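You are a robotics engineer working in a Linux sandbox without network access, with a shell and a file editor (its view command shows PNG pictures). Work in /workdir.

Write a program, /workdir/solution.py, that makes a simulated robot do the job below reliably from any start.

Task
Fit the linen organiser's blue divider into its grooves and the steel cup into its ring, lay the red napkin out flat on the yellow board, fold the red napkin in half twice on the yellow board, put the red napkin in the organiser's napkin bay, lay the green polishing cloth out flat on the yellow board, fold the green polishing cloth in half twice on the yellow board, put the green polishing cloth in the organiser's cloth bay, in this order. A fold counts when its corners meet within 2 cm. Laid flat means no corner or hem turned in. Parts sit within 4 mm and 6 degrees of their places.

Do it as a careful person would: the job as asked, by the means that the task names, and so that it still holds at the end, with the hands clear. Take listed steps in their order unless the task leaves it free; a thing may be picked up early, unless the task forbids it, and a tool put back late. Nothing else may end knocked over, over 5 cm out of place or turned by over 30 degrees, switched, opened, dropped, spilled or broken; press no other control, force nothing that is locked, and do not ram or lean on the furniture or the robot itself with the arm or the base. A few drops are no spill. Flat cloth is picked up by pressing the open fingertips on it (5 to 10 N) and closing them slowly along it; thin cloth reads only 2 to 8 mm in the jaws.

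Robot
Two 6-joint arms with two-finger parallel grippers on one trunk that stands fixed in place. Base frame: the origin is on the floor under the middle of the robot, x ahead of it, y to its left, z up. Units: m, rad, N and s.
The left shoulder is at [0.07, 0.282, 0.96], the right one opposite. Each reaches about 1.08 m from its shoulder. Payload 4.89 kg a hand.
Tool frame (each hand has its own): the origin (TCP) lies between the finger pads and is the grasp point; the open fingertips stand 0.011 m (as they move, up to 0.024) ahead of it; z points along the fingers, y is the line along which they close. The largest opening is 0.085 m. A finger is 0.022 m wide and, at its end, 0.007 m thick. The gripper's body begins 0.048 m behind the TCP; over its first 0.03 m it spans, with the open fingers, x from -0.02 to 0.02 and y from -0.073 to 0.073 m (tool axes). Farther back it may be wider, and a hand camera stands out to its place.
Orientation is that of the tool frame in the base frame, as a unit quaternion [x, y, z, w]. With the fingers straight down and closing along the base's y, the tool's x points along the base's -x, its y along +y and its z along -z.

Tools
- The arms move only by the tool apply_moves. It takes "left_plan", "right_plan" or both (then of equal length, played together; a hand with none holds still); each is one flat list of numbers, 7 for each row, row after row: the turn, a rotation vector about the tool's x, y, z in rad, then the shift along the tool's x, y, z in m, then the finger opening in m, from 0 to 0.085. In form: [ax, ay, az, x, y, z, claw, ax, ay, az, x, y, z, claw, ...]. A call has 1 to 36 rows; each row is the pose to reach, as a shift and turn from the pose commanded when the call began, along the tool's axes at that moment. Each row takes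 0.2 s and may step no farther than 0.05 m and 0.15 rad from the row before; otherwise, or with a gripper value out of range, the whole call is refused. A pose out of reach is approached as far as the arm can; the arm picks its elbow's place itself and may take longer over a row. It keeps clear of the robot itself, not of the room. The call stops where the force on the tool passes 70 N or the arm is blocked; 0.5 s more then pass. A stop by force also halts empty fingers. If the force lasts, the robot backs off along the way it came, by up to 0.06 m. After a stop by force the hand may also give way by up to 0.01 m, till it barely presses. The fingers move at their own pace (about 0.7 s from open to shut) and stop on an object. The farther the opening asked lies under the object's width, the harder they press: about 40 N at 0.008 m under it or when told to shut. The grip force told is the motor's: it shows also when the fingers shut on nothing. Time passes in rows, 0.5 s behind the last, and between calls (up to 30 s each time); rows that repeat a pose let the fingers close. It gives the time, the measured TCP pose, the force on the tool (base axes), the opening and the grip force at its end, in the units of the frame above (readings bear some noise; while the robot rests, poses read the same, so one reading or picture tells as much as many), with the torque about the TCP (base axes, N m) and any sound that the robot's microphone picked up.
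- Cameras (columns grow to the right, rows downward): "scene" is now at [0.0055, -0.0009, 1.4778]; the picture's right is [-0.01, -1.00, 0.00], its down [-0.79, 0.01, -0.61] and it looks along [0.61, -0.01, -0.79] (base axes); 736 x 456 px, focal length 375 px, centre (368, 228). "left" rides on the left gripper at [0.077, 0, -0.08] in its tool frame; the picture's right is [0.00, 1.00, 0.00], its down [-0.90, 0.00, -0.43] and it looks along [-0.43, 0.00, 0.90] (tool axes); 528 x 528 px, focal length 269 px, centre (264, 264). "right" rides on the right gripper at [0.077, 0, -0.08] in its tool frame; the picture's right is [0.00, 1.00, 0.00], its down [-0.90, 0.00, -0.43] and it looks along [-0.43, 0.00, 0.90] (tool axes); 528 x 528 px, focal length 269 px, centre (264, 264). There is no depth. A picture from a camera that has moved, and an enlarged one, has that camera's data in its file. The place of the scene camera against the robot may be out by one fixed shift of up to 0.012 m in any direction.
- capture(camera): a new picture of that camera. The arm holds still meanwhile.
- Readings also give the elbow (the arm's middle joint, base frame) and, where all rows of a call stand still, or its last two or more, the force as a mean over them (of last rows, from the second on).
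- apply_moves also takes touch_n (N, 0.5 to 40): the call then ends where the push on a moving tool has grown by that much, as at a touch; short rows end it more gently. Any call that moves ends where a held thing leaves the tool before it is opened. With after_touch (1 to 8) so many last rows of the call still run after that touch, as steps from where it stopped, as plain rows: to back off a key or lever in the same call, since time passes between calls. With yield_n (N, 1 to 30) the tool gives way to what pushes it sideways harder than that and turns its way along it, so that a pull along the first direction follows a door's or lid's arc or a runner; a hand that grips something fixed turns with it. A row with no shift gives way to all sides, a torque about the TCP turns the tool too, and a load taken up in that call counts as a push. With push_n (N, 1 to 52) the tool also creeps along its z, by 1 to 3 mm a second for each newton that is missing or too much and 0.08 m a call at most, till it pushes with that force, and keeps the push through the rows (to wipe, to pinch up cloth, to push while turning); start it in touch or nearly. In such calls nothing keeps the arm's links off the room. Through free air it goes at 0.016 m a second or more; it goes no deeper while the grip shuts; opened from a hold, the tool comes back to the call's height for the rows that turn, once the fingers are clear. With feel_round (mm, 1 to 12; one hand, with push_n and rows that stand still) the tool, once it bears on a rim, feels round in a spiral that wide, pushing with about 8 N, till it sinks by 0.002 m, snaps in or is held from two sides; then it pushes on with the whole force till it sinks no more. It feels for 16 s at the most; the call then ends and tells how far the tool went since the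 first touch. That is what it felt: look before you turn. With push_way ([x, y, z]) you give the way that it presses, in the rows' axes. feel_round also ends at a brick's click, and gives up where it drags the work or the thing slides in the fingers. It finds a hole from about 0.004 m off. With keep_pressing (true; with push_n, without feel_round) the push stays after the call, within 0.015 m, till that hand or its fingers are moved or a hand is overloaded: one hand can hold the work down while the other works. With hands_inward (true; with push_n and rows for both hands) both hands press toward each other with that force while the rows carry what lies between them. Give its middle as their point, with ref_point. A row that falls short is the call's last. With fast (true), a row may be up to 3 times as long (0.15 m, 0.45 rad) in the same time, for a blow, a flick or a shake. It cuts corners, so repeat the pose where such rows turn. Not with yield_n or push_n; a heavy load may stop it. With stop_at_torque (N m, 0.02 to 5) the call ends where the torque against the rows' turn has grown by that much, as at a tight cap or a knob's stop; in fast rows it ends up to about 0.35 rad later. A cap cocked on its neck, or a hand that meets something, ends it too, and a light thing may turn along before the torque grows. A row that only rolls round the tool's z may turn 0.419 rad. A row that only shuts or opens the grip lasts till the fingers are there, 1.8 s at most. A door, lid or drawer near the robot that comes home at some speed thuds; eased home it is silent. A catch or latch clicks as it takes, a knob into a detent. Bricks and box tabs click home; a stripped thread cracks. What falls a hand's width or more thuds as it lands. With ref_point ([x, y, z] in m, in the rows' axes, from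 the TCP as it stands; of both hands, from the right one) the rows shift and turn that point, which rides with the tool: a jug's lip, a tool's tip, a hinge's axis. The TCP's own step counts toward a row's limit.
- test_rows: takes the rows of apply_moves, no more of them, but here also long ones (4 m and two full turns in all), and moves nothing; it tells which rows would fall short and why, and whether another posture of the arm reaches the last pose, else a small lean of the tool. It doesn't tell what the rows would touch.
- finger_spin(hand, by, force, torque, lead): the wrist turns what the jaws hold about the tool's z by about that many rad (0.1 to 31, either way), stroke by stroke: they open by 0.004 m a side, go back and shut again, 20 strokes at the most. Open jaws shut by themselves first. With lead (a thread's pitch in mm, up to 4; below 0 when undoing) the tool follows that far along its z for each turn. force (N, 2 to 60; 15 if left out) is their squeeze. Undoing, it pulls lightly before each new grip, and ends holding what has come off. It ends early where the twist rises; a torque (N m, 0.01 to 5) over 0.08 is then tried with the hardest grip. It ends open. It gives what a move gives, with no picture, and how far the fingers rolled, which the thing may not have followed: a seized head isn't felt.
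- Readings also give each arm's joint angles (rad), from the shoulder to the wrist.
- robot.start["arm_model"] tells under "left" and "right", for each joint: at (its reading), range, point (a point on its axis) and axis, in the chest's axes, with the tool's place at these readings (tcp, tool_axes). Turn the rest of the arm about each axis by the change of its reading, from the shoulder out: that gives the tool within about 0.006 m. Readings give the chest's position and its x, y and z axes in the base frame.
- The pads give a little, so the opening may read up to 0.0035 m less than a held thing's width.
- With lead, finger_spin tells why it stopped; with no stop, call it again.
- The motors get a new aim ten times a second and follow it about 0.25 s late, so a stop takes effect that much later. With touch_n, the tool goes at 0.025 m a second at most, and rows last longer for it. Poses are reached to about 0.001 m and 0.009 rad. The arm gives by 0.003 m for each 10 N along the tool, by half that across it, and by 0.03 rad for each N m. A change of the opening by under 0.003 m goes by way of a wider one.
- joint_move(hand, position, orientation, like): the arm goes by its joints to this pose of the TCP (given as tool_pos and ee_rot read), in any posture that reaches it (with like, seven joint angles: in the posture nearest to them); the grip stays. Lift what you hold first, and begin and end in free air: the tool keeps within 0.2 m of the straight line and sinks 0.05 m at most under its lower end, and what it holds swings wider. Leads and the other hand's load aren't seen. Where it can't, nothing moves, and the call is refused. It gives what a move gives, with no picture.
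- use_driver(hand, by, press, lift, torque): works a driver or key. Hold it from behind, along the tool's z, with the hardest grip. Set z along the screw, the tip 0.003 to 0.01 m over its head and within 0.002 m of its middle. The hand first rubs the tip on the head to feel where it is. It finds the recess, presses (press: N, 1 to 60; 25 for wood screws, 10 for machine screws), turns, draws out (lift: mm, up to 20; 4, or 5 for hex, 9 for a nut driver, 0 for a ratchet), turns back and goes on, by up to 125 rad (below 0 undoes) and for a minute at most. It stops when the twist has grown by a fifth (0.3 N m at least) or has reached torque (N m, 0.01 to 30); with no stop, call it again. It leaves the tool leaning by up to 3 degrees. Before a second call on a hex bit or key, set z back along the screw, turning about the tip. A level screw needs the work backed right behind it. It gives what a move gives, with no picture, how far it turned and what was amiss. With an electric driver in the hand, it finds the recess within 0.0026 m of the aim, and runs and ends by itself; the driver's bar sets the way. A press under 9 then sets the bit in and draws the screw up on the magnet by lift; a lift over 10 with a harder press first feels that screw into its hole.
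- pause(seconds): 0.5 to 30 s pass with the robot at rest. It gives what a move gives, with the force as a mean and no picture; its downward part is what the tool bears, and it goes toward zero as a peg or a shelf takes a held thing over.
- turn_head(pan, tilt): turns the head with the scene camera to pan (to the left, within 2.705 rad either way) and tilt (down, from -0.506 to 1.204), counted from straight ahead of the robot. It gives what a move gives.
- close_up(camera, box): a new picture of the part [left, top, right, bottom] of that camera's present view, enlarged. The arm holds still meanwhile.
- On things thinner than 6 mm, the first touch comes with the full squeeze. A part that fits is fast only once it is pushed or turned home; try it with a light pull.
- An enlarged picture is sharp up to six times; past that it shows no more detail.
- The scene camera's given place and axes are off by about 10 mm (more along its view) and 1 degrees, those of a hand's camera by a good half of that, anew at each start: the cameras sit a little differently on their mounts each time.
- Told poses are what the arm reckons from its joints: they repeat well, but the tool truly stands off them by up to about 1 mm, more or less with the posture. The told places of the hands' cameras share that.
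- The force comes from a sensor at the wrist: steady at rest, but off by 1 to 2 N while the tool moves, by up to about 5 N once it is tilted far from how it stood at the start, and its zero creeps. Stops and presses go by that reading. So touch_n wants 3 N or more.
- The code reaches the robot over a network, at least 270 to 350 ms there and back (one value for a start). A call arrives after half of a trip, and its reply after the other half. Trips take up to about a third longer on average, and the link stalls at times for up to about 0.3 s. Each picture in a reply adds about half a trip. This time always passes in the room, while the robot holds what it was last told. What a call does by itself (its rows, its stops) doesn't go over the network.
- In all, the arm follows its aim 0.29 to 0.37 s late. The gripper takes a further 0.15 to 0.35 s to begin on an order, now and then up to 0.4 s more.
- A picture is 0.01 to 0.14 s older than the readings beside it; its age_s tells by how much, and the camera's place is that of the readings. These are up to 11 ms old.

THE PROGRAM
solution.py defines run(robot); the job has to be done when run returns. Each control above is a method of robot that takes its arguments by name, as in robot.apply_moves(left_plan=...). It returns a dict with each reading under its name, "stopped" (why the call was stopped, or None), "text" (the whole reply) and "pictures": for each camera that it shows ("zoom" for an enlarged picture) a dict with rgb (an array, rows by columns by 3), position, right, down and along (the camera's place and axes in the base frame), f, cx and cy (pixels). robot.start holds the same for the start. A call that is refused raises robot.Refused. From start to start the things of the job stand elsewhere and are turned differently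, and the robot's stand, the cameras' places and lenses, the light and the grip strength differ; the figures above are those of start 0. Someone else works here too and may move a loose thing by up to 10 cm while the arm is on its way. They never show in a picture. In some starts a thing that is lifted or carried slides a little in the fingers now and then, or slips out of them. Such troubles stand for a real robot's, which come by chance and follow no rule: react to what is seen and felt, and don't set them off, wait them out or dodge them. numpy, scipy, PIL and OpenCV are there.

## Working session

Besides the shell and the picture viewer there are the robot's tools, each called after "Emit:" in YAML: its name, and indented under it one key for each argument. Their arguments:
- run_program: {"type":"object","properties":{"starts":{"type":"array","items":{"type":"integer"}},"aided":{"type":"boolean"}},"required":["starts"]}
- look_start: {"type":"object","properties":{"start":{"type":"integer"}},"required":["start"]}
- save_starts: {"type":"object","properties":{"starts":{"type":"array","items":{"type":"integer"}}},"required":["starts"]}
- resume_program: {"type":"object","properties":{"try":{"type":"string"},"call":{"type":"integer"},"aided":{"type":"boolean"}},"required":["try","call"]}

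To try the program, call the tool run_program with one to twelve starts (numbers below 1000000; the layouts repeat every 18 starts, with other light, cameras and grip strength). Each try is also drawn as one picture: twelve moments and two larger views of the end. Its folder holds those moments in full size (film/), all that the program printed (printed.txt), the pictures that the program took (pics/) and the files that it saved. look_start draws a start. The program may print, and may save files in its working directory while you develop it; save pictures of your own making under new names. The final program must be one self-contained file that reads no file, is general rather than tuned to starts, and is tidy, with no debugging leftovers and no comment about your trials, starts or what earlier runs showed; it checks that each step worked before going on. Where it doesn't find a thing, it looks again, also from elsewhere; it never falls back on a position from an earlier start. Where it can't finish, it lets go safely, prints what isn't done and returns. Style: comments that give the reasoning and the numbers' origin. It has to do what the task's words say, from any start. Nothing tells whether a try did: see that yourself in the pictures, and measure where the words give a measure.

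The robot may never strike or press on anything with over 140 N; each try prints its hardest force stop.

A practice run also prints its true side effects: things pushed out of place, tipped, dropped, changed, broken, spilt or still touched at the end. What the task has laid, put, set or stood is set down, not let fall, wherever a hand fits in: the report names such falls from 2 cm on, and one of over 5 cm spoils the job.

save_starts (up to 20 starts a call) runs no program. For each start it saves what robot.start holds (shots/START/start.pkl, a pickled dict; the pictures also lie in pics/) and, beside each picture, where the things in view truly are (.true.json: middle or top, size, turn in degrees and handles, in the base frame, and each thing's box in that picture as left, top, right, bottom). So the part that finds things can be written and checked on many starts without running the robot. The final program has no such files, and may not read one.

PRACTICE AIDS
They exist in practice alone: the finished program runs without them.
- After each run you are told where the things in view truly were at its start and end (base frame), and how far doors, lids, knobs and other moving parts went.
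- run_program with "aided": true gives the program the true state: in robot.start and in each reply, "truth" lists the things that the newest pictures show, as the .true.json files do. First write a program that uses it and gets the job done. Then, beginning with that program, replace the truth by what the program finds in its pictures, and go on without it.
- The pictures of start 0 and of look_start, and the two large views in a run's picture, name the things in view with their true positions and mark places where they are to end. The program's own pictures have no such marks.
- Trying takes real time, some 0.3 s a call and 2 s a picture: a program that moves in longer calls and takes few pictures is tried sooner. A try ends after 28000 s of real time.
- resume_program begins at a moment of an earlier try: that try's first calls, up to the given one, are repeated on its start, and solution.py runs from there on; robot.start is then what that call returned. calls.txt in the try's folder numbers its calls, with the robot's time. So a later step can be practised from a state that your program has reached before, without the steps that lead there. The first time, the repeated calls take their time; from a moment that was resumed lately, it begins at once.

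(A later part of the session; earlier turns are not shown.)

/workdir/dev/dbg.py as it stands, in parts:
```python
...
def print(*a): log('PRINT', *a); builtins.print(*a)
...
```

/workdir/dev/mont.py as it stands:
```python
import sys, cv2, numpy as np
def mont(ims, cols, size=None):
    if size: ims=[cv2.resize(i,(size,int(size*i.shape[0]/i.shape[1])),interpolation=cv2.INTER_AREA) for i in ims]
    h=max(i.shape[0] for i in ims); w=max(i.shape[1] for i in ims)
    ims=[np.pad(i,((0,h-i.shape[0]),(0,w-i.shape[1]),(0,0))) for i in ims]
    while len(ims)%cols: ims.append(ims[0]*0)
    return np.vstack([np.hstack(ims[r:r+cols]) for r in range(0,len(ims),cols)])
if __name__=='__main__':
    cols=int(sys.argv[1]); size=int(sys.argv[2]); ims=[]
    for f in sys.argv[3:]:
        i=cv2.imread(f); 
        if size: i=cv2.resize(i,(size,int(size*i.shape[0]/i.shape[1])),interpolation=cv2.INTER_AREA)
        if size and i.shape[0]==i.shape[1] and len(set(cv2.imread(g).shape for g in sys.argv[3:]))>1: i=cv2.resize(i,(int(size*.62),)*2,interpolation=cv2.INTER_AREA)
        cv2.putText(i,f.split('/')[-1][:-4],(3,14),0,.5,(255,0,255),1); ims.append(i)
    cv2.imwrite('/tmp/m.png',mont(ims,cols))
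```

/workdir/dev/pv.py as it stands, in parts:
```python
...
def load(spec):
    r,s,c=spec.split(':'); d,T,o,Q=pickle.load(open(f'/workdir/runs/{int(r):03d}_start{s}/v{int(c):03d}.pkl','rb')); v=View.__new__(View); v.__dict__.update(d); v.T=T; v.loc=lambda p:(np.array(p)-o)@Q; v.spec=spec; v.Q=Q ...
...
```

```bash
cd /workdir; cat dev/src/f_cloths.py dev/src/g_run.py
```

```text
# ---------------------------------------------------------------- the cloths

def corners_of(outline, angle):
    """The outline's corners, by their sides in the turned frame: (-, -), (+, -), (+, +), (-, +).

    Blur rounds a corner off by about a pixel, 2 mm, which is added again.
    """
    ways = np.array([-U - V, U - V, U + V, V - U]) @ spin(UP, angle).T
    return outline[(outline @ ways.T).argmax(0)] + ways * .002


def slant(outline, edge):
    """How far most of the outline is turned from the board's edges. What hangs off the table is left out."""
    chords = np.roll(outline, -12, 0) - np.roll(outline, 12, 0)
    chords = chords[(outline[:, 1] > edge + .005) & (outline[:, 0] > outline[:, 0].max() - .2)]
    return np.angle(np.sum((chords[:, 0] + 1j * chords[:, 1]) ** 4)) / 4


def pose_of(corners):
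    """The middle of four corners, and how far their sides are turned."""
    sides = np.roll(corners, -1, 0) - corners
    return corners.mean(0), bearing(sides[0] - sides[2] + np.cross(sides[1] - sides[3], UP))


def measures(corners, length, width):
    """Whether the corners make this rectangle, to the 2 cm that the job allows."""
    sides = np.linalg.norm(np.roll(corners, -1, 0) - corners, axis=1)
    diagonals = np.linalg.norm(corners[:2] - corners[2:], axis=1)
    misses = np.r_[np.sort(sides) - [width, width, length, length], diagonals - np.hypot(length, width)]
    return np.abs(misses).max() < .025


def short(claw):
    """How far the fingertips stand behind their shut place at this opening."""
    return TIP - np.interp(claw, (0, .02, .04, .06, OPEN), (TIP, .0237, .0222, .0185, .011))


def rolled(roll):
    """Tool axes with the fingers swung from straight down toward +v, closing in that same plane."""
    return spin(U, roll) @ heading(U)


class Cloths:
    """Lays out, folds and stows the cloths.

    A pinch leaves a lasting crease, which shortens the cloth and spoils the folds. So a cloth is
    slid till a hem sticks out over the table's edge, and is taken there with a finger on each face.
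    """

    OVERHANG = .022     # a longer hem droops too steeply to be scooped up
    SLANT = .3          # a hem climbs the board's edge if it meets it at this angle (rad)
    BITE = .019         # how much of it comes between the pads

    def __init__(self, hands, eyes):
        self.hands, self.eyes = hands, eyes
        self.corners = None     # of the cloth in work, as last seen

    def find(self, colour, first=RIGHT):
        """The cloth's outline. The right camera sees all of the board, the left one the table before it."""
        stations = {RIGHT: ((0, -.11, .34), V), LEFT: ((-.30, 0, .33), U)}
        for hand in sorted(HANDS, key=lambda hand: hand != first):
            self.hands.park(*set(HANDS) - {hand})
            outline = self.eyes.look(hand, *stations[hand]).cloth(colour)
            if outline is not None:
                return outline
        raise Unfinished(f'the {colour} cloth was not found')

    def slide(self, hand, point, R, legs, claw=OPEN):
        """Press the open fingertips on a point, and draw the cloth along. Each leg is (place, turn, opening)."""
        hands = self.hands
        hands.park(*set(HANDS) - {hand})
        point = flat(point) + UP * (ground(point) - short(claw))
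        hands.travel({hand: (point + UP * .08, R, claw)}, hold=0)
        hands.go({hand: [(point + UP * height, R, claw) for height in (.04, .025, .015, .009, .005)]}, hold=1)
        stops = [np.r_[hands.pos(hand)[:2], 0, claw]] * 4
        for place, angle, claw in legs:
            change = np.r_[place[:2], angle, claw] - stops[-1]
            rows = int(max(np.linalg.norm(change[:2]) / .012, abs(change[2]) / .06, abs(change[3]) / .003)) + 2
            stops += list(stops[-1] + np.outer(np.arange(1, rows + 1) / rows, change))
            stops += stops[-1:] * (5 if abs(change[3]) > .001 else 0)      # the fingers start up to 0.75 s late
        stops += stops[-1:]
        for first in range(0, len(stops), 36):
            height = hands.pos(hand)[2] + short(hands.claw[hand])
            hands.play({hand: [(np.array([u, v, height - short(claw)]), spin(UP, angle) @ R, claw)
                               for u, v, angle, claw in stops[first:first + 36]]}, push_n=5)
        hands.go({hand: (hands.pos(hand) + UP * .05, None, None)}, step=.025)

    def scoop(self, hand, u):
        """Take the hem that sticks out over the table's edge. True if the fingers hold it.

        Shut on straight, the drooping hem would buckle. So the lower finger first rises along the
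        table's face till it carries the hem, and then stays where it is while the upper one comes down.
        """
        hands, R, claw = self.hands, rolled(1.), .06

        def lower_tip(v, z, claw):
            tip = np.array([u, self.eyes.edge + v, TABLE + z])
            return tip + R[:, 2] * short(claw) + np.cross(U, R[:, 2]) * claw / 2, R, claw
        hands.travel({hand: lower_tip(-.028, -.028, claw)}, hold=0)
        hands.go({hand: lower_tip(-.004, -.028, claw)}, step=.01, hold=1)
        hands.go({hand: [lower_tip(-.004, 0, claw)] + [lower_tip(-.003, .001, left) for left in np.linspace(.05, 0, 6)]},
                 step=.008, hold=1)
        hands.grip(0, hand)
        if hands.holds(hand):
            return True
        self.draw_out(hand)
        return False

    def draw_out(self, *holding):
        """Open a little, and draw the lower finger out from under the hem."""
        hands = self.hands
        hands.grip(.012, *holding)
        back = {hand: unit(flat(-hands.rot(hand)[:, 2])) for hand in holding}
        hands.go({hand: [(hands.pos(hand) + back[hand] * x + UP * z, None, None) for x, z in ((.03, .003), (.04, .04))]
                  for hand in holding}, step=.008)

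    def carry(self, grips, stops, step=.02, hold=0):
        """Move the hands, each at its own u, through stops of (v, z, roll)."""
        return self.hands.go({hand: [(np.array([u, v, z]), rolled(roll), None) for v, z, roll in stops]
                              for hand, u in grips.items()}, step=step, hold=hold)

    # The board's edge is a wall to a hem that meets it squarely, and the fingers cannot climb it
    # either. So a cloth comes onto the board by stages, with a look after each.

    def slant_at_corner(self, middle, hem, post, angle):
        """Turn the cloth a little, and bring its leading hem up to the board's corner at `post`."""
        side, ahead = np.sign(post[1]), spin(UP, angle) @ U
        by = -side * .17 - angle        # turned farther, too much of the cloth would hang off the table
        pivot = post - ahead * ((post - hem.mean(0)) @ ahead)
        turned = pivot + spin(UP, by) @ (middle - pivot)
        end = turned + post - pivot - U * .008 + V * side * max(.06 - abs(turned[1]), 0)
        self.slide(LEFT, middle, spin(UP, -by) @ heading(U), [(turned, by, OPEN), (end, by, OPEN)])

    def arch(self, hem, post, angle):
        """Bring a hem over the board's corner at `post`: shut by a little, the fingers raise an arch in it."""
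        side, turn = np.sign(post[1]), spin(UP, angle)
        near = (hem - post) @ turn
        start = post + turn @ np.array([near[np.abs(near[:, 1] + side * .01) < .02, 0].mean() - .014, -side * .009, 0])
        by = -side * max(.4 + side * angle, 0)
        end = post + spin(UP, angle + by) @ np.array([-.003, -side * .009, 0])
        self.slide(LEFT, start, turn @ heading(U), [(start, 0, .037), (end, by, .037), (end, by, .055)], .055)

    def zip_over(self, middle, hem, behind, angle):
        """Where a hem crosses the board's edge aslant, the part on the board lifts the next part up."""
        pivot, by, last = middle, 0., -BOARD[0] - .016
        if len(behind):
            lead = np.sign(hem[:, 1].mean() - behind[:, 1].mean())
            pivot, by = behind[(behind[:, 1] * lead).argmax()], -lead * max(self.SLANT + lead * angle, 0)
        start = np.array([min(middle[0], -BOARD[0] - .09), middle[1], 0])
        turned = pivot + spin(UP, by) @ (start - pivot)
        v = min(turned[1], 0)
        # Rubbed to and fro along the edge, the hem has little friction left to hold it back.
        strokes = np.linspace(turned[0], last, 2 * int(abs(last - turned[0]) / .009) + 1)
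        places = [turned] + [np.array([u, v - .02 * (i % 2), 0]) for i, u in enumerate(strokes)]
        self.slide(LEFT, start, spin(UP, -by) @ heading(U),
                   [(place, by, OPEN) for place in places] + [(places[-1], -angle, OPEN)])

    def draw_in(self, outline, middle, angle):
        """Press on the part of the cloth that is over the board's edge, and draw the rest after it."""
        across = np.clip(outline[np.abs(outline[:, 0] + BOARD[0] - .025) < .001, 1], -BOARD[1], BOARD[1])
        point = np.array([-BOARD[0] + .015, (across.min() + across.max()) / 2, 0])
        self.slide(LEFT, point, heading(U), [(point + U * .03, 0, OPEN), ((point - middle) @ spin(UP, angle), -angle, OPEN)])

    def lay_out(self, colour):
        """Bring the open cloth to the middle of the board."""
        size, step, hand = CLOTHS[colour], -BOARD[0], LEFT
        for _ in range(9):
            outline = self.find(colour, hand)
            corners = corners_of(outline, slant(outline, self.eyes.edge))
            angle = bearing(corners[2] - corners[1]) - np.pi / 2
            ahead, middle, hand = spin(UP, angle) @ U, corners.mean(0), LEFT
            whole = outline[(outline - corners[1]) @ ahead > -.014]
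            hem = whole[np.abs(whole[:, 1]) < BOARD[1]]
            behind = hem[hem[:, 0] < step + .002]
            post = np.array([step, np.sign(middle[1]) * BOARD[1], 0])
            if middle[0] > step + .05:
                middle, angle = pose_of(corners)
                if np.abs(middle).max() < .012 and abs(angle) < .06:
                    if measures(corners, size, size) and cv2.contourArea(np.float32(outline[:, :2])) > .88 * size ** 2:
                        self.corners = corners
                        return
                    break
                self.slide(RIGHT, middle, spin(UP, angle) @ heading(V), [(0 * U, -angle, OPEN)])
                hand = RIGHT
            elif len(hem) and hem[:, 0].min() > step + .03:
                self.draw_in(outline, corners[1:3].mean(0) - ahead * size / 2, angle)
                hand = RIGHT
            elif len(behind) < len(hem) - 6:
                self.zip_over(middle, hem, behind, angle)
            elif post[1] * angle < -.006 and (post - corners[1]) @ ahead < .028:
                self.arch(whole, post, angle)
            else:
                self.slant_at_corner(middle, corners[1:3], post, angle)
        raise Unfinished(f'the {colour} cloth would not lie flat on the board')

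    def look(self, colour):
        outline = self.find(colour)
        self.corners = corners_of(outline, slant(outline, self.eyes.edge))
        return self.corners

    def present(self, colour, u, quarters=0):
        """Turn the cloth, and slide it till its -v hem sticks out over the table's edge. Returns its corners."""
        hem = self.eyes.edge - self.OVERHANG
        middle, angle = pose_of(self.corners)
        corners, turn = np.roll(self.corners, quarters, 0), quarters * np.pi / 2
        lengths = np.linalg.norm(corners[[3, 2]] - corners[:2], axis=1)
        for _ in range(4):
            legs = [(0 * U, turn - angle, OPEN)] if turn else []
            end = np.array([u, hem + lengths.mean() / 2, 0])
            self.slide(RIGHT, middle, spin(UP, angle) @ heading(V), legs + [(end, turn - angle, OPEN)])
            corners, turn = self.look(colour), 0.
            # The hem droops, so its place is told by the far side.
            corners[:2, 1] = corners[[3, 2], 1] - lengths
            middle, angle = pose_of(corners)
            misses = corners[:2, 1] - hem
            if abs(middle[0] - u) < .012 and abs(misses.mean()) < .005 and np.abs(misses).max() < .009:
                return corners
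        raise Unfinished(f"the {colour} cloth's hem would not come to the table's edge")

    def retreat(self, colour):
        """After a missed scoop, slide the cloth back from the table's edge, to measure it anew."""
        middle = self.look(colour).mean(0)
        self.slide(RIGHT, middle, heading(V), [(middle * U, 0, OPEN)])
        self.look(colour)

    def fold_once(self, colour):
        """Lift the cloth by two corners, lay its free hem down, and lay the held hem on that one."""
        hands, edge, size = self.hands, self.eyes.edge, CLOTHS[colour]
        for _ in range(3):
            corners = self.present(colour, .01)
            grips = {LEFT: corners[0, 0] + .018, RIGHT: corners[1, 0] - .018}
            # This pose swings the right shoulder out of the place where the left wrist goes to scoop.
            hands.travel({RIGHT: (np.array([grips[RIGHT], .03, .15]), rolled(.9), .06)}, hold=0)
            if self.scoop(LEFT, grips[LEFT]):
                self.carry({LEFT: grips[LEFT]}, [(edge, .004, .5)])
                if self.scoop(RIGHT, grips[RIGHT]):
                    break
                self.draw_out(LEFT)
            self.retreat(colour)
        else:
            raise Unfinished(f'the {colour} cloth could not be taken by its corners')
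        hang, hem = size - self.BITE, -size / 4
        # Drawn in over the table's edge, the free hem is stroked backward and cannot turn under.
        self.carry(grips, [(edge + .007, .03, .5), (-.12, .15, .4), (-.12, hang + .02, .3), (edge - .033, hang + .02, .3),
                           (edge - .033, hang - .035, .3)], hold=2)
        self.carry(grips, [(hem + .06, hang - .035, .3), (hem + .15, hang - .123, .3), (hem + .085, .07, .35)], .013, 2)
        shifts = {}
        for hand, index in ((LEFT, 0), (RIGHT, 1)):
            u = corners[index, 0]
            outline = self.eyes.snap(hand).cloth(colour, (u - .15, hem - .05), (u + .15, hem + .08), 2000)
            shifts[hand] = (np.array([u, hem, 0]) if outline is None else corners_of(outline, 0)[index]) - corners[index]
        across = np.mean([shift[0] for shift in shifts.values()])
        hands.go({hand: [(np.array([grips[hand] + across, edge + shift[1] + v, z]), rolled(.9), None)
                         for v, z in ((.02, .035), (.003, .019))] for hand, shift in shifts.items()}, step=.01, hold=1)
        self.draw_out(*grips)
        if not measures(self.look(colour), size, size / 2):
            raise Unfinished(f"the {colour} cloth's first fold is not true")

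    def fold_again(self, colour):
        """Carry one end of the strip over onto the other. If the strip hung, its two layers would splay."""
        size, quarters = CLOTHS[colour], -1
        for _ in range(3):
            corners, quarters = self.present(colour, -.05, quarters), 0
            grip = min(corners[0, 0] + .055, -.058)     # only the left hand can roll over; it reaches no farther
            self.hands.park(RIGHT)
            if self.scoop(LEFT, grip):
                start, end = self.eyes.edge - .003, corners[3, 1] - self.BITE + .002
                # The arc is flatter than a half circle, so that it leaves the other end lying still.
                radius = (end - start) / 2
                self.carry({LEFT: grip}, [(start + radius * (1 - np.cos(angle)), .8 * radius * np.sin(angle), roll)
                                          for angle, roll in np.linspace((.3, 1.), (2.6, -.9), 9)], .015)
                self.carry({LEFT: grip + corners[3, 0] - corners[0, 0] + .003}, [(end, .019, -.9)], .01, 1)
                self.draw_out(LEFT)
                if measures(self.look(colour), size / 2, size / 2):
                    return
            self.retreat(colour)
            if not measures(self.corners, size, size / 2):
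                break
        raise Unfinished(f"the {colour} cloth's second fold is not true")

    def stow(self, colour):
        """Take the packet by its open side, where the fold beside the fingers keeps the layers in line."""
        hands, edge, hang, quarters = self.hands, self.eyes.edge, CLOTHS[colour] / 2 - self.BITE, 1
        self.eyes.find_organiser()
        for _ in range(3):
            corners, quarters = self.present(colour, .03, quarters), 0
            grip = corners[0, 0] + .055
            if self.scoop(RIGHT, grip):
                break
            self.retreat(colour)
        else:
            raise Unfinished(f'the folded {colour} cloth could not be taken')
        self.carry({RIGHT: grip}, [(edge + .007, .03, .9), (-.14, .18, .7)])
        u, v, _ = self.eyes.in_organiser(BAYS[colour]) + U * (grip - corners[:2, 0].mean())
        self.carry({RIGHT: u}, [(v + .025, .18, .7)], hold=2)
        # The packet is laid down taut. The hand rights itself as it sinks, to stay clear of the divider.
        self.carry({RIGHT: u}, [(v + .025, hang, .7), (v - .005, hang - .02, .55), (v - .026, .055, .4),
                                (v - .032, .022, .3)], .01, 1)
        hands.grip(.012, RIGHT)
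        self.carry({RIGHT: u}, [(v - .04, .055, .3), (v - .04, .1, .3)], .008)
        if not self.stowed(colour, self.eyes.look(RIGHT, *self.eyes.OVER_BAYS)):
            raise Unfinished(f'the {colour} cloth does not lie folded in its bay')

    def stowed(self, colour, view):
        bay, half = self.eyes.in_organiser(BAYS[colour])[:2], CLOTHS[colour] / 2
        outline = view.cloth(colour, bay - .13, bay + .13)
        if outline is None:
            return False
        # Off the board, the pale border is added all round, and the packet's height enlarges it too.
        middle, _, size = rectangle(outline)
        return np.abs(middle[:2] - bay).max() < .03 and half - .03 < size[1] and size[0] < half + .045

# ---------------------------------------------------------------- the job

def withdraw(hands):
    """Set down on the board whatever a hand still holds, and take both hands clear."""
    for hand, u in ((RIGHT, .08), (LEFT, -.08)):
        if hands.holds(hand):
            hands.travel({hand: (U * u + UP * hands.CLEAR, hands.rot(hand), 0.)})
            hands.go({hand: (U * u, None, None)}, step=.005, touch_n=5)
            hands.grip(OPEN, hand)
        hands.park(hand)


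def run(robot):
    hands = Hands(robot)
    eyes = Eyes(hands)
    parts, cloths = Parts(hands, eyes), Cloths(hands, eyes)
    steps = [('find the board and the organiser', eyes.survey),
             ('fit the divider', parts.fit_divider), ('fit the cup', parts.fit_cup)]
    for colour in CLOTHS:
        steps += [(f'{verb} the {colour} cloth', partial(step, colour))
                  for verb, step in (('lay out', cloths.lay_out), ('fold', cloths.fold_once),
                                     ('fold again', cloths.fold_again), ('put away', cloths.stow))]
    for done, (_, step) in enumerate(steps):
        try:
            step()
        except (Unfinished, robot.Refused) as reason:
            print(f'Stopped: {reason}. Not done: ' + ', '.join(name for name, _ in steps[done:]) + '.')
            break
    try:
        if eyes.organiser is not None:      # before that there is no board frame, and nothing is held
            withdraw(hands)
    except (Unfinished, robot.Refused) as reason:
        print(f'The hands could not be taken clear: {reason}.')
```

```bash
cd /workdir; cat dev/dbg.py dev/hooks.py dev/t3.py dev/x12.py dev/res.sh dev/lvn.sh dev/pv.py
```

```text
# ---- dev hooks
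import os, re, pickle, functools, traceback, builtins
np.set_printoptions(precision=1, suppress=True, linewidth=200)
_log = open('log.txt', 'a'); D = {'truth': {}, 'n': 0, 'depth': 0}
def log(*a): _log.write(' '.join(str(x) for x in a) + '\n'); _log.flush()
def print(*a): log('PRINT', *a); builtins.print(*a)
def start_no(): return int(re.search(r'start(\d+)', os.getcwd()).group(1))
def next_variant():
    q = open('/workdir/dev/queue').read().split(); open('/workdir/dev/queue', 'w').write(' '.join(q[1:])); log('VARIANT', q[0]); return q[0]
def fmt(x):
    if isinstance(x, np.ndarray): return '[' + ','.join('%.1f' % (1000 * v) for v in x.ravel()) + ']' if x.size <= 12 and x.shape != (3, 3) else '.'
    if isinstance(x, (float, np.floating)): return '%.4g' % x
    if isinstance(x, (tuple, list)): return '(' + ' '.join(fmt(v) for v in x) + ')' if len(x) < 9 else '..'
    if isinstance(x, dict): return '{' + ' '.join(f'{k}:{fmt(v)}' for k, v in x.items()) + '}'
    if isinstance(x, (str, int, bool, np.bool_)) or x is None: return str(x)
    return '.'
def trace(cls, *names):
    for name in names:
        f = getattr(cls, name) if cls else globals()[name]
        def w(*a, f=f, name=name, **k):
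            r = f(*a, **k); log('%4.0f c%d' % (D['hands'].last['clock'], D['n']), name, *[s for s in map(fmt, a) if s != '.'], '->', fmt(r)); return r
        setattr(cls, name, w) if cls else globals().__setitem__(name, w)
_call = Hands.call
def call(self, control, **a):
    D['hands'] = self; rep = _call(self, control, **a); D['n'] += 1
    for t in rep.get('truth') or []: D['truth'][t['name']] = t
    for l in rep.get('text', '').split('\n'):
        if l and not l.startswith(('clock', 'left_', 'right_', 'chest', 'head pan', 'left joints allow', 'right joints allow')) and 'picture' not in l[:40] and l != 'taken' and 'stops so far' not in l and 'as much as' not in l and 'cx and cy' not in l: log('     c%d TEXT' % D['n'], l[:170])
    return rep
Hands.call = call
_snap = Eyes.snap
def snap(self, camera):
    v = _snap(self, camera); D['eyes'] = self
    pickle.dump((v.__dict__, dict(D['truth']), self.hands.origin, self.hands.axes), open('v%03d.pkl' % D['n'], 'wb')); return v
Eyes.snap = snap
def true(name):
    t = D['truth'].get(name); h = D['hands']
    if t: log('     TRUE', name, fmt(h.local(t.get('centre') or t['top'])), 'yaw %.1f' % np.degrees(wrap(np.radians(t['yaw']) - bearing(h.axes[:, 0]), np.pi)), 'tilt', t.get('tilt'))
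def save_state(eyes): pickle.dump((eyes.hands.origin, eyes.hands.axes, eyes.mounts, eyes.organiser, eyes.hands.offset, eyes.edge), open(f'/workdir/dev/state/{start_no()}.pkl', 'wb'))
def load_state(eyes): eyes.hands.origin, eyes.hands.axes, eyes.mounts, eyes.organiser, eyes.hands.offset, eyes.edge = (pickle.load(open(f'/workdir/dev/state/{start_no()}.pkl', 'rb')) + (eyes.hands.offset, -.177))[:6]
RED_, GREEN_ = 'red napkin', 'green polishing cloth'
def tcloth(name, tag=''):
    t = D['truth'].get(name); h = D['hands']
    if not t: return
    c = h.local(t['own_corners']); d = lambda i, j: round(1000 * np.linalg.norm(c[i] - c[j]))
    log('     TRUE', tag, name[:3], *['%d,%d,%d' % tuple((x * 1000).round()) for x in c], 'top', round((t['top_z'] - h.origin[2]) * 1000), 'open', t['lies_open'], '| 01,23:', d(0, 1), d(2, 3), '03,12:', d(0, 3), d(1, 2), '02,13:', d(0, 2), d(1, 3))
NAME = [RED_]
def tc(tag):
    t = D['truth'].get(NAME[0]); h = D['hands']
    if not t: return
    c = h.local(t['own_corners'])
    log(' ', 'c%d' % D['n'], tag, *['%d,%d,%d' % tuple((x * 1000).round()) for x in c], 'top %d' % round((t['top_z'] - h.origin[2]) * 1000), *['%s %.1f' % (k[0], h.gap(k) * 1000) for k in HANDS if h.gap(k) < .01])
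def after(cls, *names):
    for name in names:
        f = getattr(cls, name)
        def w(*a, f=f, name=name, **k):
            r = f(*a, **k); tc(name); return r
        setattr(cls, name, w)
after(Cloths, 'slide', 'scoop', 'draw_out')
_co = corners_of
def corners_of(o, a):
    c = _co(o, a); log('     seen', *['%d,%d' % tuple((x[:2] * 1000).round()) for x in c]); return c
def result(tag):
    t = D['truth'].get(NAME[0]); h = D['hands']
    if not t: return
    c = h.local(t['own_corners']); d = lambda i, j: round(1000 * np.linalg.norm(c[i] - c[j]))
    if tag == 'flat': r = min(d(i, (i + 1) % 4) for i in range(4)), min(d(0, 2), d(1, 3))
    elif tag == 'f1': r = d(0, 3), d(1, 2), ' '.join('%d,%d' % tuple(((c[i] - c[j])[:2] * 1000).round()) for i, j in ((0, 3), (1, 2)))
    else: r = max(d(i, j) for i in range(4) for j in range(4)), ' '.join('%d,%d' % tuple(((x - c.mean(0))[:2] * 1000).round()) for x in c)
    log('RES', NAME[0][:3], tag, 'c%d' % D['n'], *r, 'top', round((t['top_z'] - h.origin[2]) * 1000))
def results(name, tag):
    f = getattr(Cloths, name)
    def w(self, colour):
        NAME[0] = RED_ if colour == 'red' else GREEN_
        try: f(self, colour)
        finally: result(tag)
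    setattr(Cloths, name, w)
STEPS = ('lay_out', 'fold_once', 'fold_again', 'stow')
for n_, t_ in zip(STEPS, ('flat', 'f1', 'f2', 'bay')): results(n_, t_)
def cloth_steps(cloths, colour, first=0):
    if first: cloths.look(colour)
    for n in STEPS[first:]: getattr(cloths, n)(colour)
def setup(robot):
    hands = Hands(robot); eyes = Eyes(hands); load_state(eyes); D['hands'] = hands
    for k in HANDS:
        if hands.gap(k) < .008: hands.claw[k] = 0.
    return hands, eyes, Cloths(hands, eyes)
trace(Parts, 'put_back', 'free_cup', 'divider_seated', 'insert')
trace(Cloths, 'arch', 'zip_over', 'retreat')
def then(cls, name, g):
    f = getattr(cls, name)
    def w(self): f(self); g(self)
    setattr(cls, name, w)
then(Eyes, 'survey', lambda e: (save_state(e), log('RES edge', fmt(e.edge), fmt(e.hands.offset[LEFT]))))
then(Parts, 'fit_divider', lambda p: true('divider'))
then(Parts, 'fit_cup', lambda p: (true('straw cup'), save_state(p.eyes), log('RES parts c%d' % D['n'])))
_run = run
def run(robot):
    try: _run(robot)
    except Exception: log('RES', traceback.format_exc()[-500:])
def run(robot):
    hands, eyes, cl = setup(robot)
    try:
        colour, first = next_variant().split(',')
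        cloth_steps(cl, colour, int(first))
    except Exception: log(traceback.format_exc()[-400:])
#!/bin/bash
cd /workdir; for d in runs/$(printf %03d $1)_*; do echo "== $d"; grep -a "^RES\|PRINT\|TEXT\|put_back\|retreat\|-> False\|arch\|Error\|Unfinished\|TRUE div\|TRUE straw" $d/log.txt | grep -av "as much as\|RES edge" | sed 's/ hand out of reach, approached as far as the arm can//; s/^ *//' | cut -c1-${2:-120} | awk '/TEXT/{n++; if(n>3) next} !/TEXT/{n=0} {print}'; done
#!/bin/bash
# last n runs: logs and views
cd /workdir; ds=$(ls -d runs/* | tail -$1); for d in $ds; do echo $d; grep -av "as much as\| present " $d/log.txt | cut -c1-170; done
python3 dev/pv.py ${2:-5} ${3:-300} $(for d in $ds; do ls $d/v*.pkl | tail -n +${4:-1}; done | sed 's/runs.\([0-9]*\)_start\([0-9]*\).v\([0-9]*\).pkl/\1:\2:\3/')
# usage: pv.py cols size run:call ...   (views saved by dbg)
import sys,pickle,glob,cv2,numpy as np
sys.path.insert(0,'/workdir/dev')
from mont import mont
exec(''.join(open(f).read() for f in sorted(glob.glob('/workdir/dev/src/[a-x]_*.py'))))
np.set_printoptions(precision=1,suppress=True,linewidth=200)
def load(spec):
    r,s,c=spec.split(':'); d,T,o,Q=pickle.load(open(f'/workdir/runs/{int(r):03d}_start{s}/v{int(c):03d}.pkl','rb')); v=View.__new__(View); v.__dict__.update(d); v.T=T; v.loc=lambda p:(np.array(p)-o)@Q; v.spec=spec; v.Q=Q; return v
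def show(ims,names,cols,size):
    out=[]
    for i,n in zip(ims,names):
        i=cv2.resize(np.ascontiguousarray(i[...,::-1]),(size,size*i.shape[0]//i.shape[1]),interpolation=cv2.INTER_AREA); cv2.putText(i,n,(3,14),0,.5,(255,0,255),1); out.append(i)
    cv2.imwrite('/tmp/m.png',mont(out,cols))
if __name__=='__main__':
    show([load(s).rgb for s in sys.argv[3:]],sys.argv[3:],int(sys.argv[1]),int(sys.argv[2]))
```

```bash
cd /workdir; for s in 176 177 178; do echo == $s; grep -av "as much as" runs/062_start$s/log.txt | awk '/RES parts/{p=1} p' | cut -c1-150; done
```

```text
== 176
RES parts c115
     seen -403,-177 -158,-179 -139,18 -388,-13
  c124 slide -323,-168,-3 -78,-201,-31 -40,27,2 -285,50,-3 top 14
 318 c124 zip_over [-272.0,-87.8,0.0] -0.09831 -> None
     seen -321,-167 -77,-180 -37,27 -278,-16
  c130 slide -126,-144,1 123,-147,1 116,105,1 -128,61,1 top 20
     seen -127,-145 125,-144 117,106 -119,-13
  c137 slide -121,-98,1 112,-115,1 114,126,1 -127,67,1 top 29
     seen -122,-101 114,-116 116,126 -122,-16
  c143 slide -108,-78,5 104,-106,1 114,130,1 -126,68,1 top 25
     seen -112,-77 105,-107 117,129 22,117
  c149 slide -145,-106,1 105,-96,1 87,102,1 -144,55,1 top 24
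     seen -145,-107 106,-96 89,102 -142,-31
  c155 slide -118,-67,3 112,-89,1 102,139,1 -132,60,1 top 26
     seen -119,-69 114,-89 104,139 -96,32
  c161 slide -120,-67,3 109,-95,1 102,139,1 -132,60,1 top 25
     seen -121,-68 111,-95 104,141 -93,34
  c167 slide -121,-66,3 106,-98,1 102,139,1 -132,60,1 top 26
     seen -121,-69 109,-99 104,140 -91,32
  c173 slide -123,-64,3 106,-101,1 102,139,1 -132,60,1 top 27
RES red flat c173 124 287 top 27
PRINT Stopped: the red cloth would not lie flat on the board. Not done: lay out the red cloth, fold the red cloth, fold again the red cloth, put away 
== 177
RES parts c114
     seen -408,-186 -169,-181 -166,-16 -396,30
  c121 slide -389,-182,-88 -149,-191,-39 -195,28,-3 -404,-22,-48 top 2
     seen -399,-184 -157,-177 -185,-15 -394,-11
  c127 slide -349,-189,-118 -116,-187,-34 -194,18,-3 -413,-62,-34 top 5
 314 c127 arch [-152.0,-147.0,0.0] 0.1725 -> None
     seen -383,-184 -132,-176 -182,-15 -400,-49
  c135 slide -255,-186,-121 -32,-184,-62 -84,6,1 -321,-62,-3 top 4
 343 c135 zip_over [-274.2,-106.0,0.0] 0.3063 -> None
     seen -283,-183 -45,-169 -84,7 -320,-60
  c141 slide -121,-171,-3 122,-164,-3 125,86,1 -124,77,1 top 7
     seen -120,-169 120,-165 127,87 -124,80
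  c148 slide -121,-133,1 122,-123,1 124,125,1 -125,118,1 top 7
     seen -123,-131 122,-125 125,127 -124,123
RES red flat c150 243 345 top 7
  c154 slide -114,-197,-10 132,-193,-6 132,57,1 -114,51,1 top 3
     seen -114,-194 129,-191 135,58 -114,54
  c161 scoop -114,-197,8 132,-193,-6 132,56,1 -116,49,1 top 8 l 1.6
  c166 scoop -115,-186,16 130,-194,7 131,55,1 -116,47,1 top 16 l 1.6 r 1.6
     seen -115,-73 17,-85 8,6 -112,22
     seen -23,-68 136,-76 141,23 -28,20
  c173 draw_out -112,-73,1 135,-75,2 136,-80,1 -113,-71,1 top 15
     seen -115,-72 136,-82 147,48 -110,57
RES red f1 c176 2 5 1,-2 -1,4 top 15
  c181 slide -118,51,1 -106,-194,-7 -110,-194,-12 -116,52,1 top 16
     seen -106,-193 17,-191 5,60 -119,53
  c188 scoop -117,49,1 -104,-196,5 -109,-198,2 -116,50,1 top 16 l 2.3
  c192 draw_out -118,50,2 -114,48,3 -122,44,4 -115,50,1 top 34
     seen -124,-76 4,-58 6,56 -126,47
RES red f2 c195 10 -1,2 3,0 -5,-4 2,2 top 34
  c206 slide -32,-189,-4 -29,-186,-2 -22,-198,-4 -31,-186,-4 top 31
     seen -34,-187 90,-203 92,-74 -24,-60
  c212 scoop -32,-191,6 -27,-189,9 -20,-199,15 -29,-188,-1 top 31 r 3.6
RES red bay c219 16 -3,-4 -6,7 0,-5 9,3 top 30
     seen -417,28 -167,-24 -99,216 -351,276
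  c228 slide -311,-109,-3 -105,-152,1 -19,88,1 -270,151,-3 top 23
 611 c228 zip_over [-258.5,124.0,0.0] -0.2757 -> None
     seen -320,-115 -104,-155 -21,86 -279,150
  c234 slide -74,-158,1 134,-121,1 123,135,1 -133,96,1 top 16
     seen -85,-167 134,-119 122,135 -131,95
  c241 slide -101,-138,1 100,-127,1 137,129,1 -123,124,1 top 22
     seen -102,-136 99,-126 135,127 -120,124
RES gre flat c243 201 336 top 22
PRINT Stopped: the green cloth would not lie flat on the board. Not done: lay out the green cloth, fold the green cloth, fold again the green cloth, p
== 178
RES parts c111
     seen -407,-198 -169,-187 -162,-2 -399,47
  c118 slide -392,-186,-74 -150,-193,-20 -199,44,-3 -403,-9,-53 top 1
     seen -401,-181 -157,-175 -190,0 -392,3
  c124 slide -352,-184,-105 -122,-183,-10 -198,35,-3 -411,-48,-41 top 4
 304 c124 arch [-152.0,-147.0,0.0] 0.188 -> None
     seen -383,-182 -132,-175 -189,-1 -392,-31
  c130 slide -336,-187,-121 -112,-181,-12 -197,26,-3 -414,-68,-32 top 9
 321 c130 arch [-152.0,-147.0,0.0] 0.3149 -> None
     seen -377,-183 -125,-173 -188,0 -397,-54
  c138 slide -277,-189,-111 -36,-188,-58 -94,8,1 -316,-41,-3 top 14
 350 c138 zip_over [-271.8,-102.5,0.0] 0.3458 -> None
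     seen -291,-179 -53,-156 -92,7 -315,-42
  c144 slide -116,-179,-3 128,-165,-3 124,83,1 -123,71,1 top 7
     seen -116,-179 125,-164 125,83 -116,71
  c151 slide -123,-132,1 121,-121,1 120,126,1 -127,111,1 top 6
     seen -124,-134 122,-121 119,128 -99,114
RES red flat c153 243 340 top 6
PRINT Stopped: the red cloth would not lie flat on the board. Not done: lay out the red cloth, fold the red cloth, fold again the red cloth, put away 
```

```bash
cd /workdir; ls runs/062_start176/v*.pkl | tail -14 | tr '\n' ' '; python3 dev/pv.py 5 360 62:176:118 62:176:126 62:176:132 62:176:139 62:176:145 62:177:222 62:177:230 62:177:237 62:177:243 62:178:153 2>&1 | tail -1; ls runs/062_start177/v2*.pkl runs/062_start178/v1*.pkl | tr '\n' ' '
```

```text
runs/062_start176/v096.pkl runs/062_start176/v109.pkl runs/062_start176/v111.pkl runs/062_start176/v113.pkl runs/062_start176/v115.pkl runs/062_start176/v118.pkl runs/062_start176/v126.pkl runs/062_start176/v133.pkl runs/062_start176/v139.pkl runs/062_start176/v145.pkl runs/062_start176/v151.pkl runs/062_start176/v157.pkl runs/062_start176/v163.pkl runs/062_start176/v169.pkl FileNotFoundError: [Errno 2] No such file or directory: '/workdir/runs/062_start176/v132.pkl'
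runs/062_start177/v201.pkl runs/062_start177/v208.pkl runs/062_start177/v219.pkl runs/062_start177/v222.pkl runs/062_start177/v230.pkl runs/062_start177/v237.pkl runs/062_start177/v243.pkl runs/062_start178/v105.pkl runs/062_start178/v107.pkl runs/062_start178/v109.pkl runs/062_start178/v111.pkl runs/062_start178/v114.pkl runs/062_start178/v120.pkl runs/062_start178/v126.pkl runs/062_start178/v132.pkl runs/062_start178/v140.pkl runs/062_start178/v147.pkl runs/062_start178/v153.pkl 
```

```bash
cd /workdir; python3 dev/pv.py 5 360 62:176:118 62:176:126 62:176:133 62:176:139 62:176:145 62:177:222 62:177:230 62:177:237 62:177:243 62:178:153 2>&1 | tail -1
```

```text
(no output)
```

View /tmp/m.png

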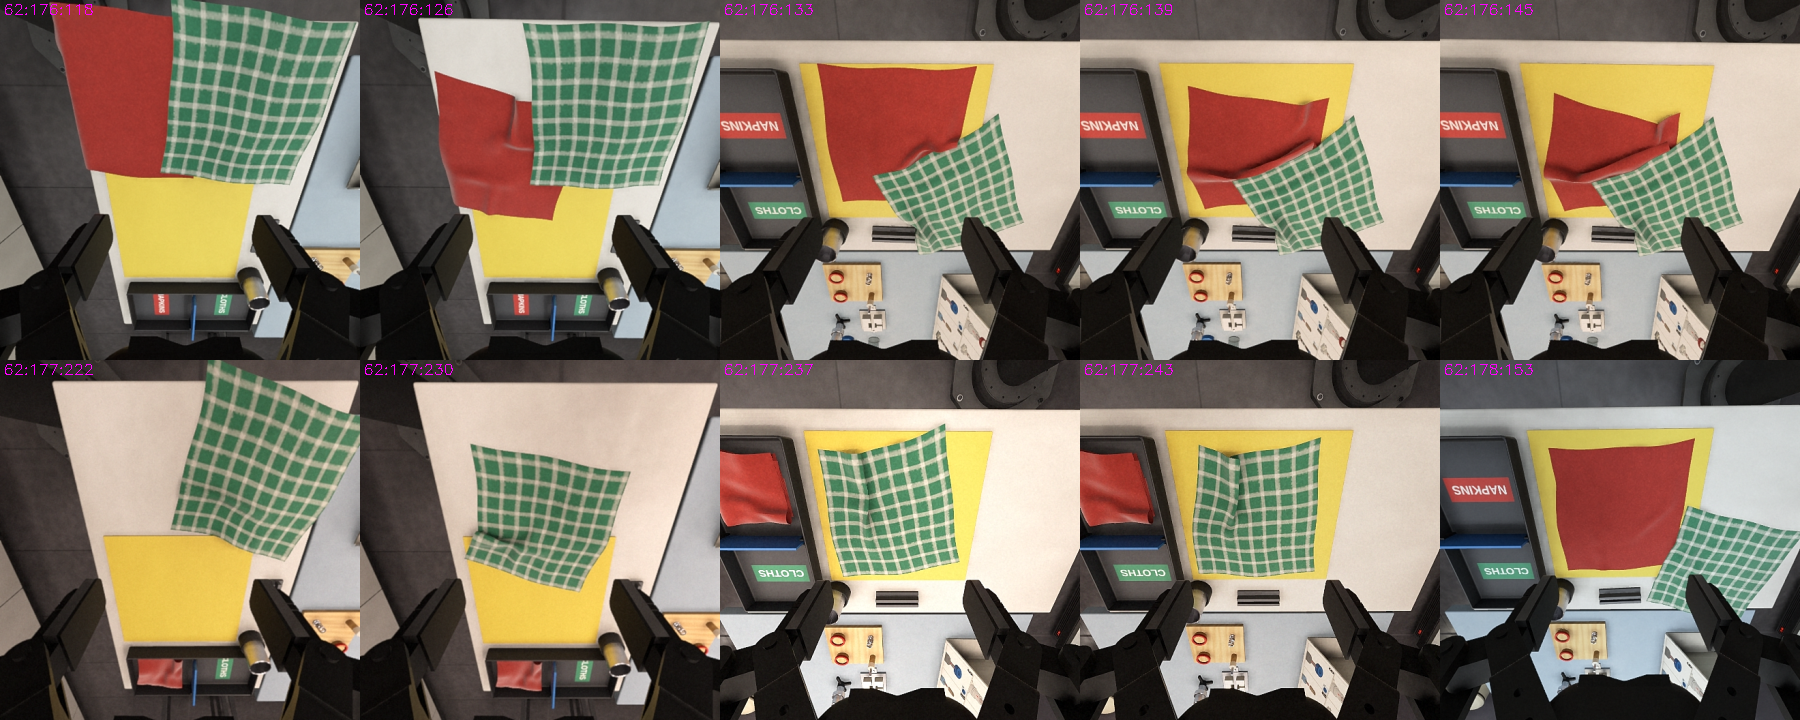

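```bash
cd /workdir; cat > dev/both.py <<'E'
# usage: both.py run start first last : true corners of both cloths at each saved view
import sys,glob,pickle,numpy as np
r,s,a,b=map(int,sys.argv[1:5])
for f in sorted(glob.glob(f'/workdir/runs/{r:03d}_start{s}/v*.pkl')):
    n=int(f[-7:-4])
    if a<=n<=b:
        d,T,o,Q=pickle.load(open(f,'rb')); out=[]
        for k in ('red napkin','green polishing cloth'):
            if k in T: out.append(' '.join('%d,%d,%d'%tuple(((np.array(c)-o)@Q*1000).round()) for c in T[k]['own_corners'])+' t%d'%round((T[k]['top_z']-o[2])*1000))
        print(s,n,' | '.join(out))
E
python3 dev/both.py 62 176 116 140; python3 dev/both.py 62 177 115 150;python3 dev/both.py 62 178 112 155; python3 dev/both.py 62 170 100 165; cat dev/tab.py | head -30
```

```text
176 118 -407,-194,-34 -160,-195,-46 -143,25,3 -391,40,-4 t3 | -412,-15,-6 -154,-39,2 -127,221,-3 -385,246,-3 t3
176 126 -323,-168,-3 -78,-201,-32 -40,27,2 -285,50,-3 t14 | -382,-30,-3 -128,-21,2 -127,238,-3 -387,234,-3 t6
176 133 -126,-144,1 123,-147,1 116,105,1 -128,61,1 t20 | -178,-74,-3 49,44,1 -54,266,-3 -292,163,-3 t23
176 139 -121,-98,1 112,-115,1 114,126,1 -127,67,1 t29 | -170,-71,-3 50,54,6 -56,269,-3 -292,162,-3 t24
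177 117 -413,-205,-39 -165,-197,-36 -168,34,-3 -408,28,-24 t0 | -413,38,-6 -168,-17,-2 -92,216,-3 -341,291,-3 t11
177 123 -389,-186,-88 -149,-191,-39 -195,28,-3 -406,-22,-48 t2 | -413,38,-6 -171,-22,-3 -92,216,-3 -341,291,-3 t10
177 129 -349,-189,-118 -116,-187,-34 -194,18,-3 -413,-62,-34 t5 | -413,38,-6 -169,-21,-3 -92,216,-3 -341,291,-3 t9
177 137 -255,-189,-121 -32,-184,-62 -84,6,1 -321,-62,-3 t4 | -413,38,-6 -165,-19,1 -92,216,-3 -341,291,-3 t8
177 144 -121,-171,-3 122,-164,-3 125,86,1 -124,77,1 t7 | -413,38,-6 -165,-18,-3 -92,216,-3 -341,291,-3 t8
177 150 -121,-133,1 122,-123,1 124,125,1 -125,118,1 t7 | -413,38,-6 -165,-18,-3 -92,216,-3 -341,291,-3 t8
178 114 -413,-203,-11 -165,-199,-13 -164,50,-3 -410,48,-17 t0 | -375,36,-1 -142,-9,2 -63,219,-3 -312,293,-3 t21
178 120 -392,-186,-74 -150,-193,-20 -199,44,-3 -404,-8,-53 t1 | -380,38,-3 -149,-20,2 -63,219,-3 -312,293,-3 t18
178 126 -352,-188,-105 -122,-183,-10 -198,35,-3 -411,-48,-41 t4 | -380,38,-3 -141,-21,3 -62,220,-3 -312,293,-3 t12
178 132 -336,-186,-121 -112,-181,-12 -197,26,-3 -414,-68,-32 t9 | -380,38,-3 -137,-23,2 -62,221,-3 -312,293,-3 t8
178 140 -277,-189,-111 -36,-185,-59 -93,7,1 -316,-41,-3 t14 | -380,38,-3 -128,-20,3 -61,222,-3 -312,293,-3 t6
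178 147 -116,-179,-3 128,-165,-3 124,83,1 -123,71,1 t7 | -380,38,-3 -128,-19,1 -61,222,-3 -312,293,-3 t6
178 153 -123,-132,1 121,-121,1 120,126,1 -127,111,1 t6 | -380,38,-3 -128,-19,1 -61,222,-3 -312,293,-3 t7
170 103 -412,-167,-26 -173,-189,-4 -155,62,-3 -397,83,-4 t0 | -392,64,-2 -165,-3,-2 -66,233,-3 -312,315,-3 t18
170 105 -412,-167,-26 -173,-189,-4 -155,62,-3 -397,83,-4 t0 | -392,64,-2 -165,-3,-2 -66,233,-3 -312,315,-3 t18
170 107 -412,-167,-26 -173,-189,-4 -155,62,-3 -397,83,-4 t0 | -392,64,-2 -165,-3,-2 -66,233,-3 -312,315,-3 t18
170 109 -412,-167,-26 -173,-189,-4 -155,62,-3 -397,83,-4 t0 | -392,64,-2 -165,-3,-2 -66,233,-3 -312,315,-3 t18
170 112 -412,-167,-26 -173,-189,-4 -155,62,-3 -397,83,-4 t0 | -392,64,-2 -165,-3,-2 -66,233,-3 -312,315,-3 t18
170 118 -401,-197,-51 -156,-190,-7 -194,53,-3 -406,16,-48 t5 | -396,67,-3 -159,-3,-2 -66,233,-3 -313,316,-3 t14
170 125 -362,-189,-83 -128,-183,-4 -194,47,-3 -415,-23,-35 t5 | -396,67,-3 -154,-4,1 -66,233,-3 -313,316,-3 t10
170 131 -344,-189,-99 -131,-176,17 -193,39,-3 -415,-43,-30 t17 | -396,67,-3 -154,-3,1 -66,233,-3 -313,316,-3 t9
170 139 -277,-187,-93 -38,-195,-40 -78,19,1 -320,-26,-3 t7 | -396,67,-3 -147,-1,4 -66,233,-3 -313,316,-3 t7
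170 146 -122,-161,1 125,-147,2 123,98,1 -126,88,1 t3 | -396,67,-3 -146,0,3 -66,233,-3 -313,316,-3 t8
170 152 -125,-127,1 122,-120,2 126,125,1 -123,122,1 t4 | -396,67,-3 -146,0,3 -66,233,-3 -313,316,-3 t8
170 158 -118,-198,-17 131,-188,-3 126,55,1 -120,48,1 t3 | -396,67,-3 -147,-1,3 -66,233,-3 -313,316,-3 t7
170 164 -119,-198,-18 130,-192,-11 131,50,1 -116,47,1 t3 | -396,67,-3 -147,-1,3 -66,233,-3 -313,316,-3 t7
import json,numpy as np
for i in range(18):
    T={}
    for c in ('scene','left','right'):
        for t in json.load(open(f'shots/{i}/pics/000_{c}.true.json'))['things']: T[t['name']]=t
    b=T['yellow board']; a=np.radians(b['yaw']); u=np.array([np.cos(a),np.sin(a)]); v=np.array([-np.sin(a),np.cos(a)]); o=np.array(b['top'][:2])
    f=lambda p:'%4d,%4d,%3d'%(1000*(np.array(p[:2])-o)@u,1000*(np.array(p[:2])-o)@v,1000*p[2]-741)
    print('%2d'%i,o,'R',*[f(p)+'|' for p in T['red napkin']['own_corners']],'G',*[f(p)+'|' for p in T['green polishing cloth']['own_corners']])
```

```bash
cd /workdir; python3 dev/tab.py; cat dev/reach.py
```

```text
 0 [ 0.721 -0.081] R -418,-171,-24| -185,-200,-43| -125,  16,  6| -368,  72,  0| G -406,  -4,-26| -159,   4,  4| -166, 266,  0| -405, 257,-32|
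 1 [ 0.721 -0.01 ] R -365,-198,-40| -116,-193,-32| -124,  36,  4| -373,  26,  0| G -405,   0, -7| -147,  21,  6| -163, 283,  0| -408, 262,-30|
 2 [ 0.686 -0.045] R -403,-200,-14| -156,-198,-39| -134,  26,  7| -381,  46,  0| G -411,  19,-43| -182, -21,  0| -137, 236,  0| -393, 276, -9|
 3 [ 0.651 -0.01 ] R -357,-208,-32| -111,-183, -1| -149,  66,  5| -394,  25, -1| G -407,  19,-34| -169,  25,  1| -171, 287,  0| -406, 280,-38|
 4 [ 0.651 -0.081] R -372,-184,  0| -123,-183, -1| -120,  68,  4| -369,  67,  0| G -406,  33,-51| -188,  -5,  0| -146, 253,  0| -398, 284,-23|
 5 [ 0.686 -0.187] R -410,-197,-11| -164,-193,-47| -132,  20,  7| -379,  48,  0| G -405, -19, -8| -149,   6,  6| -171, 267,  0| -410, 242,-33|
 6 [0.651 0.061] R -379,-202,-35| -130,-197,-24| -143,  43,  7| -391,  28, -1| G -409,  16,-30| -167,  13,  2| -160, 276,  0| -406, 279,-26|
 7 [ 0.686 -0.187] R -418,-175,-30| -187,-204,-36| -136,  23,  8| -381,  71,  0| G -417,  31,-34| -176,   0,  1| -139, 259,  0| -392, 284,-24|
 8 [ 0.757 -0.045] R -410,-178,-24| -171,-192, -2| -154,  59,  0| -398,  72,-12| G -415,  14,-25| -167,  12,  1| -161, 274,  0| -404, 275,-31|
 9 [ 0.721 -0.01 ] R -412,-194, -8| -165,-200,-20| -149,  43,  5| -395,  56, -5| G -412,  -7,-11| -156,  13,  4| -173, 274,  0| -408, 253,-38|
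10 [0.721 0.061] R -360,-200,-42| -114,-192, -9| -146,  55,  6| -392,  21, -1| G -409,  -7, -7| -151,   1,  5| -156, 264,  0| -411, 254,-17|
11 [ 0.651 -0.151] R -376,-178,  0| -127,-190, -2| -111,  60,  4| -361,  72,  0| G -414,  24,-30| -169,   4,  1| -146, 263,  0| -400, 278,-23|
12 [ 0.651 -0.01 ] R -415,-193, -6| -168,-198,-42| -133,  23,  7| -380,  55,  0| G -392,  14,  1| -132,  12,  8| -126, 275,  0| -386, 276, -5|
13 [0.686 0.025] R -416,-198, -7| -168,-200,-31| -148,  33,  5| -395,  51, -3| G -419,  26,-20| -166,  18,  1| -156, 281,  0| -403, 274,-36|
14 [ 0.721 -0.081] R -406,-194,-31| -159,-195,-43| -142,  25,  6| -391,  40, -1| G -411, -15, -3| -153, -38,  5| -126, 222,  0| -385, 246,  0|
15 [ 0.651 -0.01 ] R -413,-204,-36| -165,-196,-33| -168,  33,  0| -408,  27,-22| G -417,  -7,-26| -169, -16,  1| -157, 245,  0| -410, 254,-19|
16 [ 0.615 -0.116] R -412,-203, -8| -164,-199,-10| -164,  49,  0| -410,  47,-11| G -405, -12, -2| -146,   0,  6| -152, 261,  0| -409, 251,-11|
17 [0.651 0.061] R -406,-202,-29| -173,-200,-23| -163,  41,  0| -410,  48, -9| G -392, -17,  1| -134,  15,  6| -164, 276,  0| -411, 243,-24|
import sys; sys.path.insert(0,'/workdir/dev')
from pv import *
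import json
def H(n):
    class R: start=pickle.load(open(f'/workdir/shots/{n}/start.pkl','rb'))
    h=Hands(R); t=[x for x in json.load(open(f'/workdir/shots/{n}/pics/000_scene.true.json'))['things'] if x['name']=='yellow board'][0]
    h.origin=np.array(t['centre'] if 'centre' in t else t['top']); h.axes=spin(UP,-np.pi/4); return h
HS=[H(n) for n in range(18)]
def rolled(cam,way,a): return spin(np.cross(-UP,way),a)@heading(cam)
def chk(tag,hand,p,R):
    bad=[n for n,h in enumerate(HS) if not h.reaches(hand,np.array(p,float),R)]
    print(tag,hand,p,'bad',bad)
def ik(h,hand,point,R):
    arm=h.arms[hand]; tcp=h.origin+h.axes@(point-R[:,2]*TIP); R=h.axes@R; angles=arm.rest.copy()
    for _ in range(60):
        at,turned,points,axes=arm.forward(angles)
        error=np.r_[tcp-at,Rotation.from_matrix(R@turned.T).as_rotvec()*.3]
        if np.linalg.norm(error)<3e-4: return angles,h.local(points),axes@h.axes
        J=np.c_[np.cross(axes,at-points),axes*.3].T
        step=J.T@np.linalg.solve(J@J.T+1e-4*np.eye(6),error); angles+=step*min(1,.5/np.abs(step).max()); angles[2]=max(angles[2],.02)
def rolled(cam,way,a,lean=0): return spin(np.cross(-UP,way),a)@heading(cam,lean)
def balls(h,hand,point,R):
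    s=ik(h,hand,np.array(point,float),R)
    if s is None: return None
    a,p,ax=s; wc=np.array(point)-R[:,2]*WRIST; n=unit(p[1]-p[0]); out=[]
    for A,B,r in ((p[0]-UP*.15,p[0],.07),(p[0],p[1]+n*.02,.06),(p[1],p[2]+n*.131,.055),(p[2]+n*.15,p[2],.055),(p[2],p[3],.04),(p[3]-n*.02,p[4],.04),(p[4]-unit(wc-p[4])*.01,wc,.04),(wc-R[:,2]*.02,point-R[:,2]*.09,.042)):
        out+=[np.r_[A+(B-A)*t,r] for t in np.linspace(0,1,12)]
    return np.array(out),a
def clear(h,l,r):
    A=balls(h,LEFT,*l); B=balls(h,RIGHT,*r)
    if A is None or B is None or not h.reaches(LEFT,np.array(l[0]),l[1]) or not h.reaches(RIGHT,np.array(r[0]),r[1]): return -9
    A,B=A[0],B[0]; return (np.linalg.norm(A[:,None,:3]-B[None,:,:3],axis=2)-A[:,None,3]-B[None,:,3]).min()
def path(h,hand,a,b,n=12):
    s=h.split(hand,*a); c=h.split(hand,*b)-s; out=[]
    for part in np.linspace(0,1,n):
        angle,*tilt=s+c*part; out.append((a[0]+(b[0]-a[0])*part,Rotation.from_rotvec(tilt).as_matrix()@heading([np.cos(angle),np.sin(angle)])))
    return out
```

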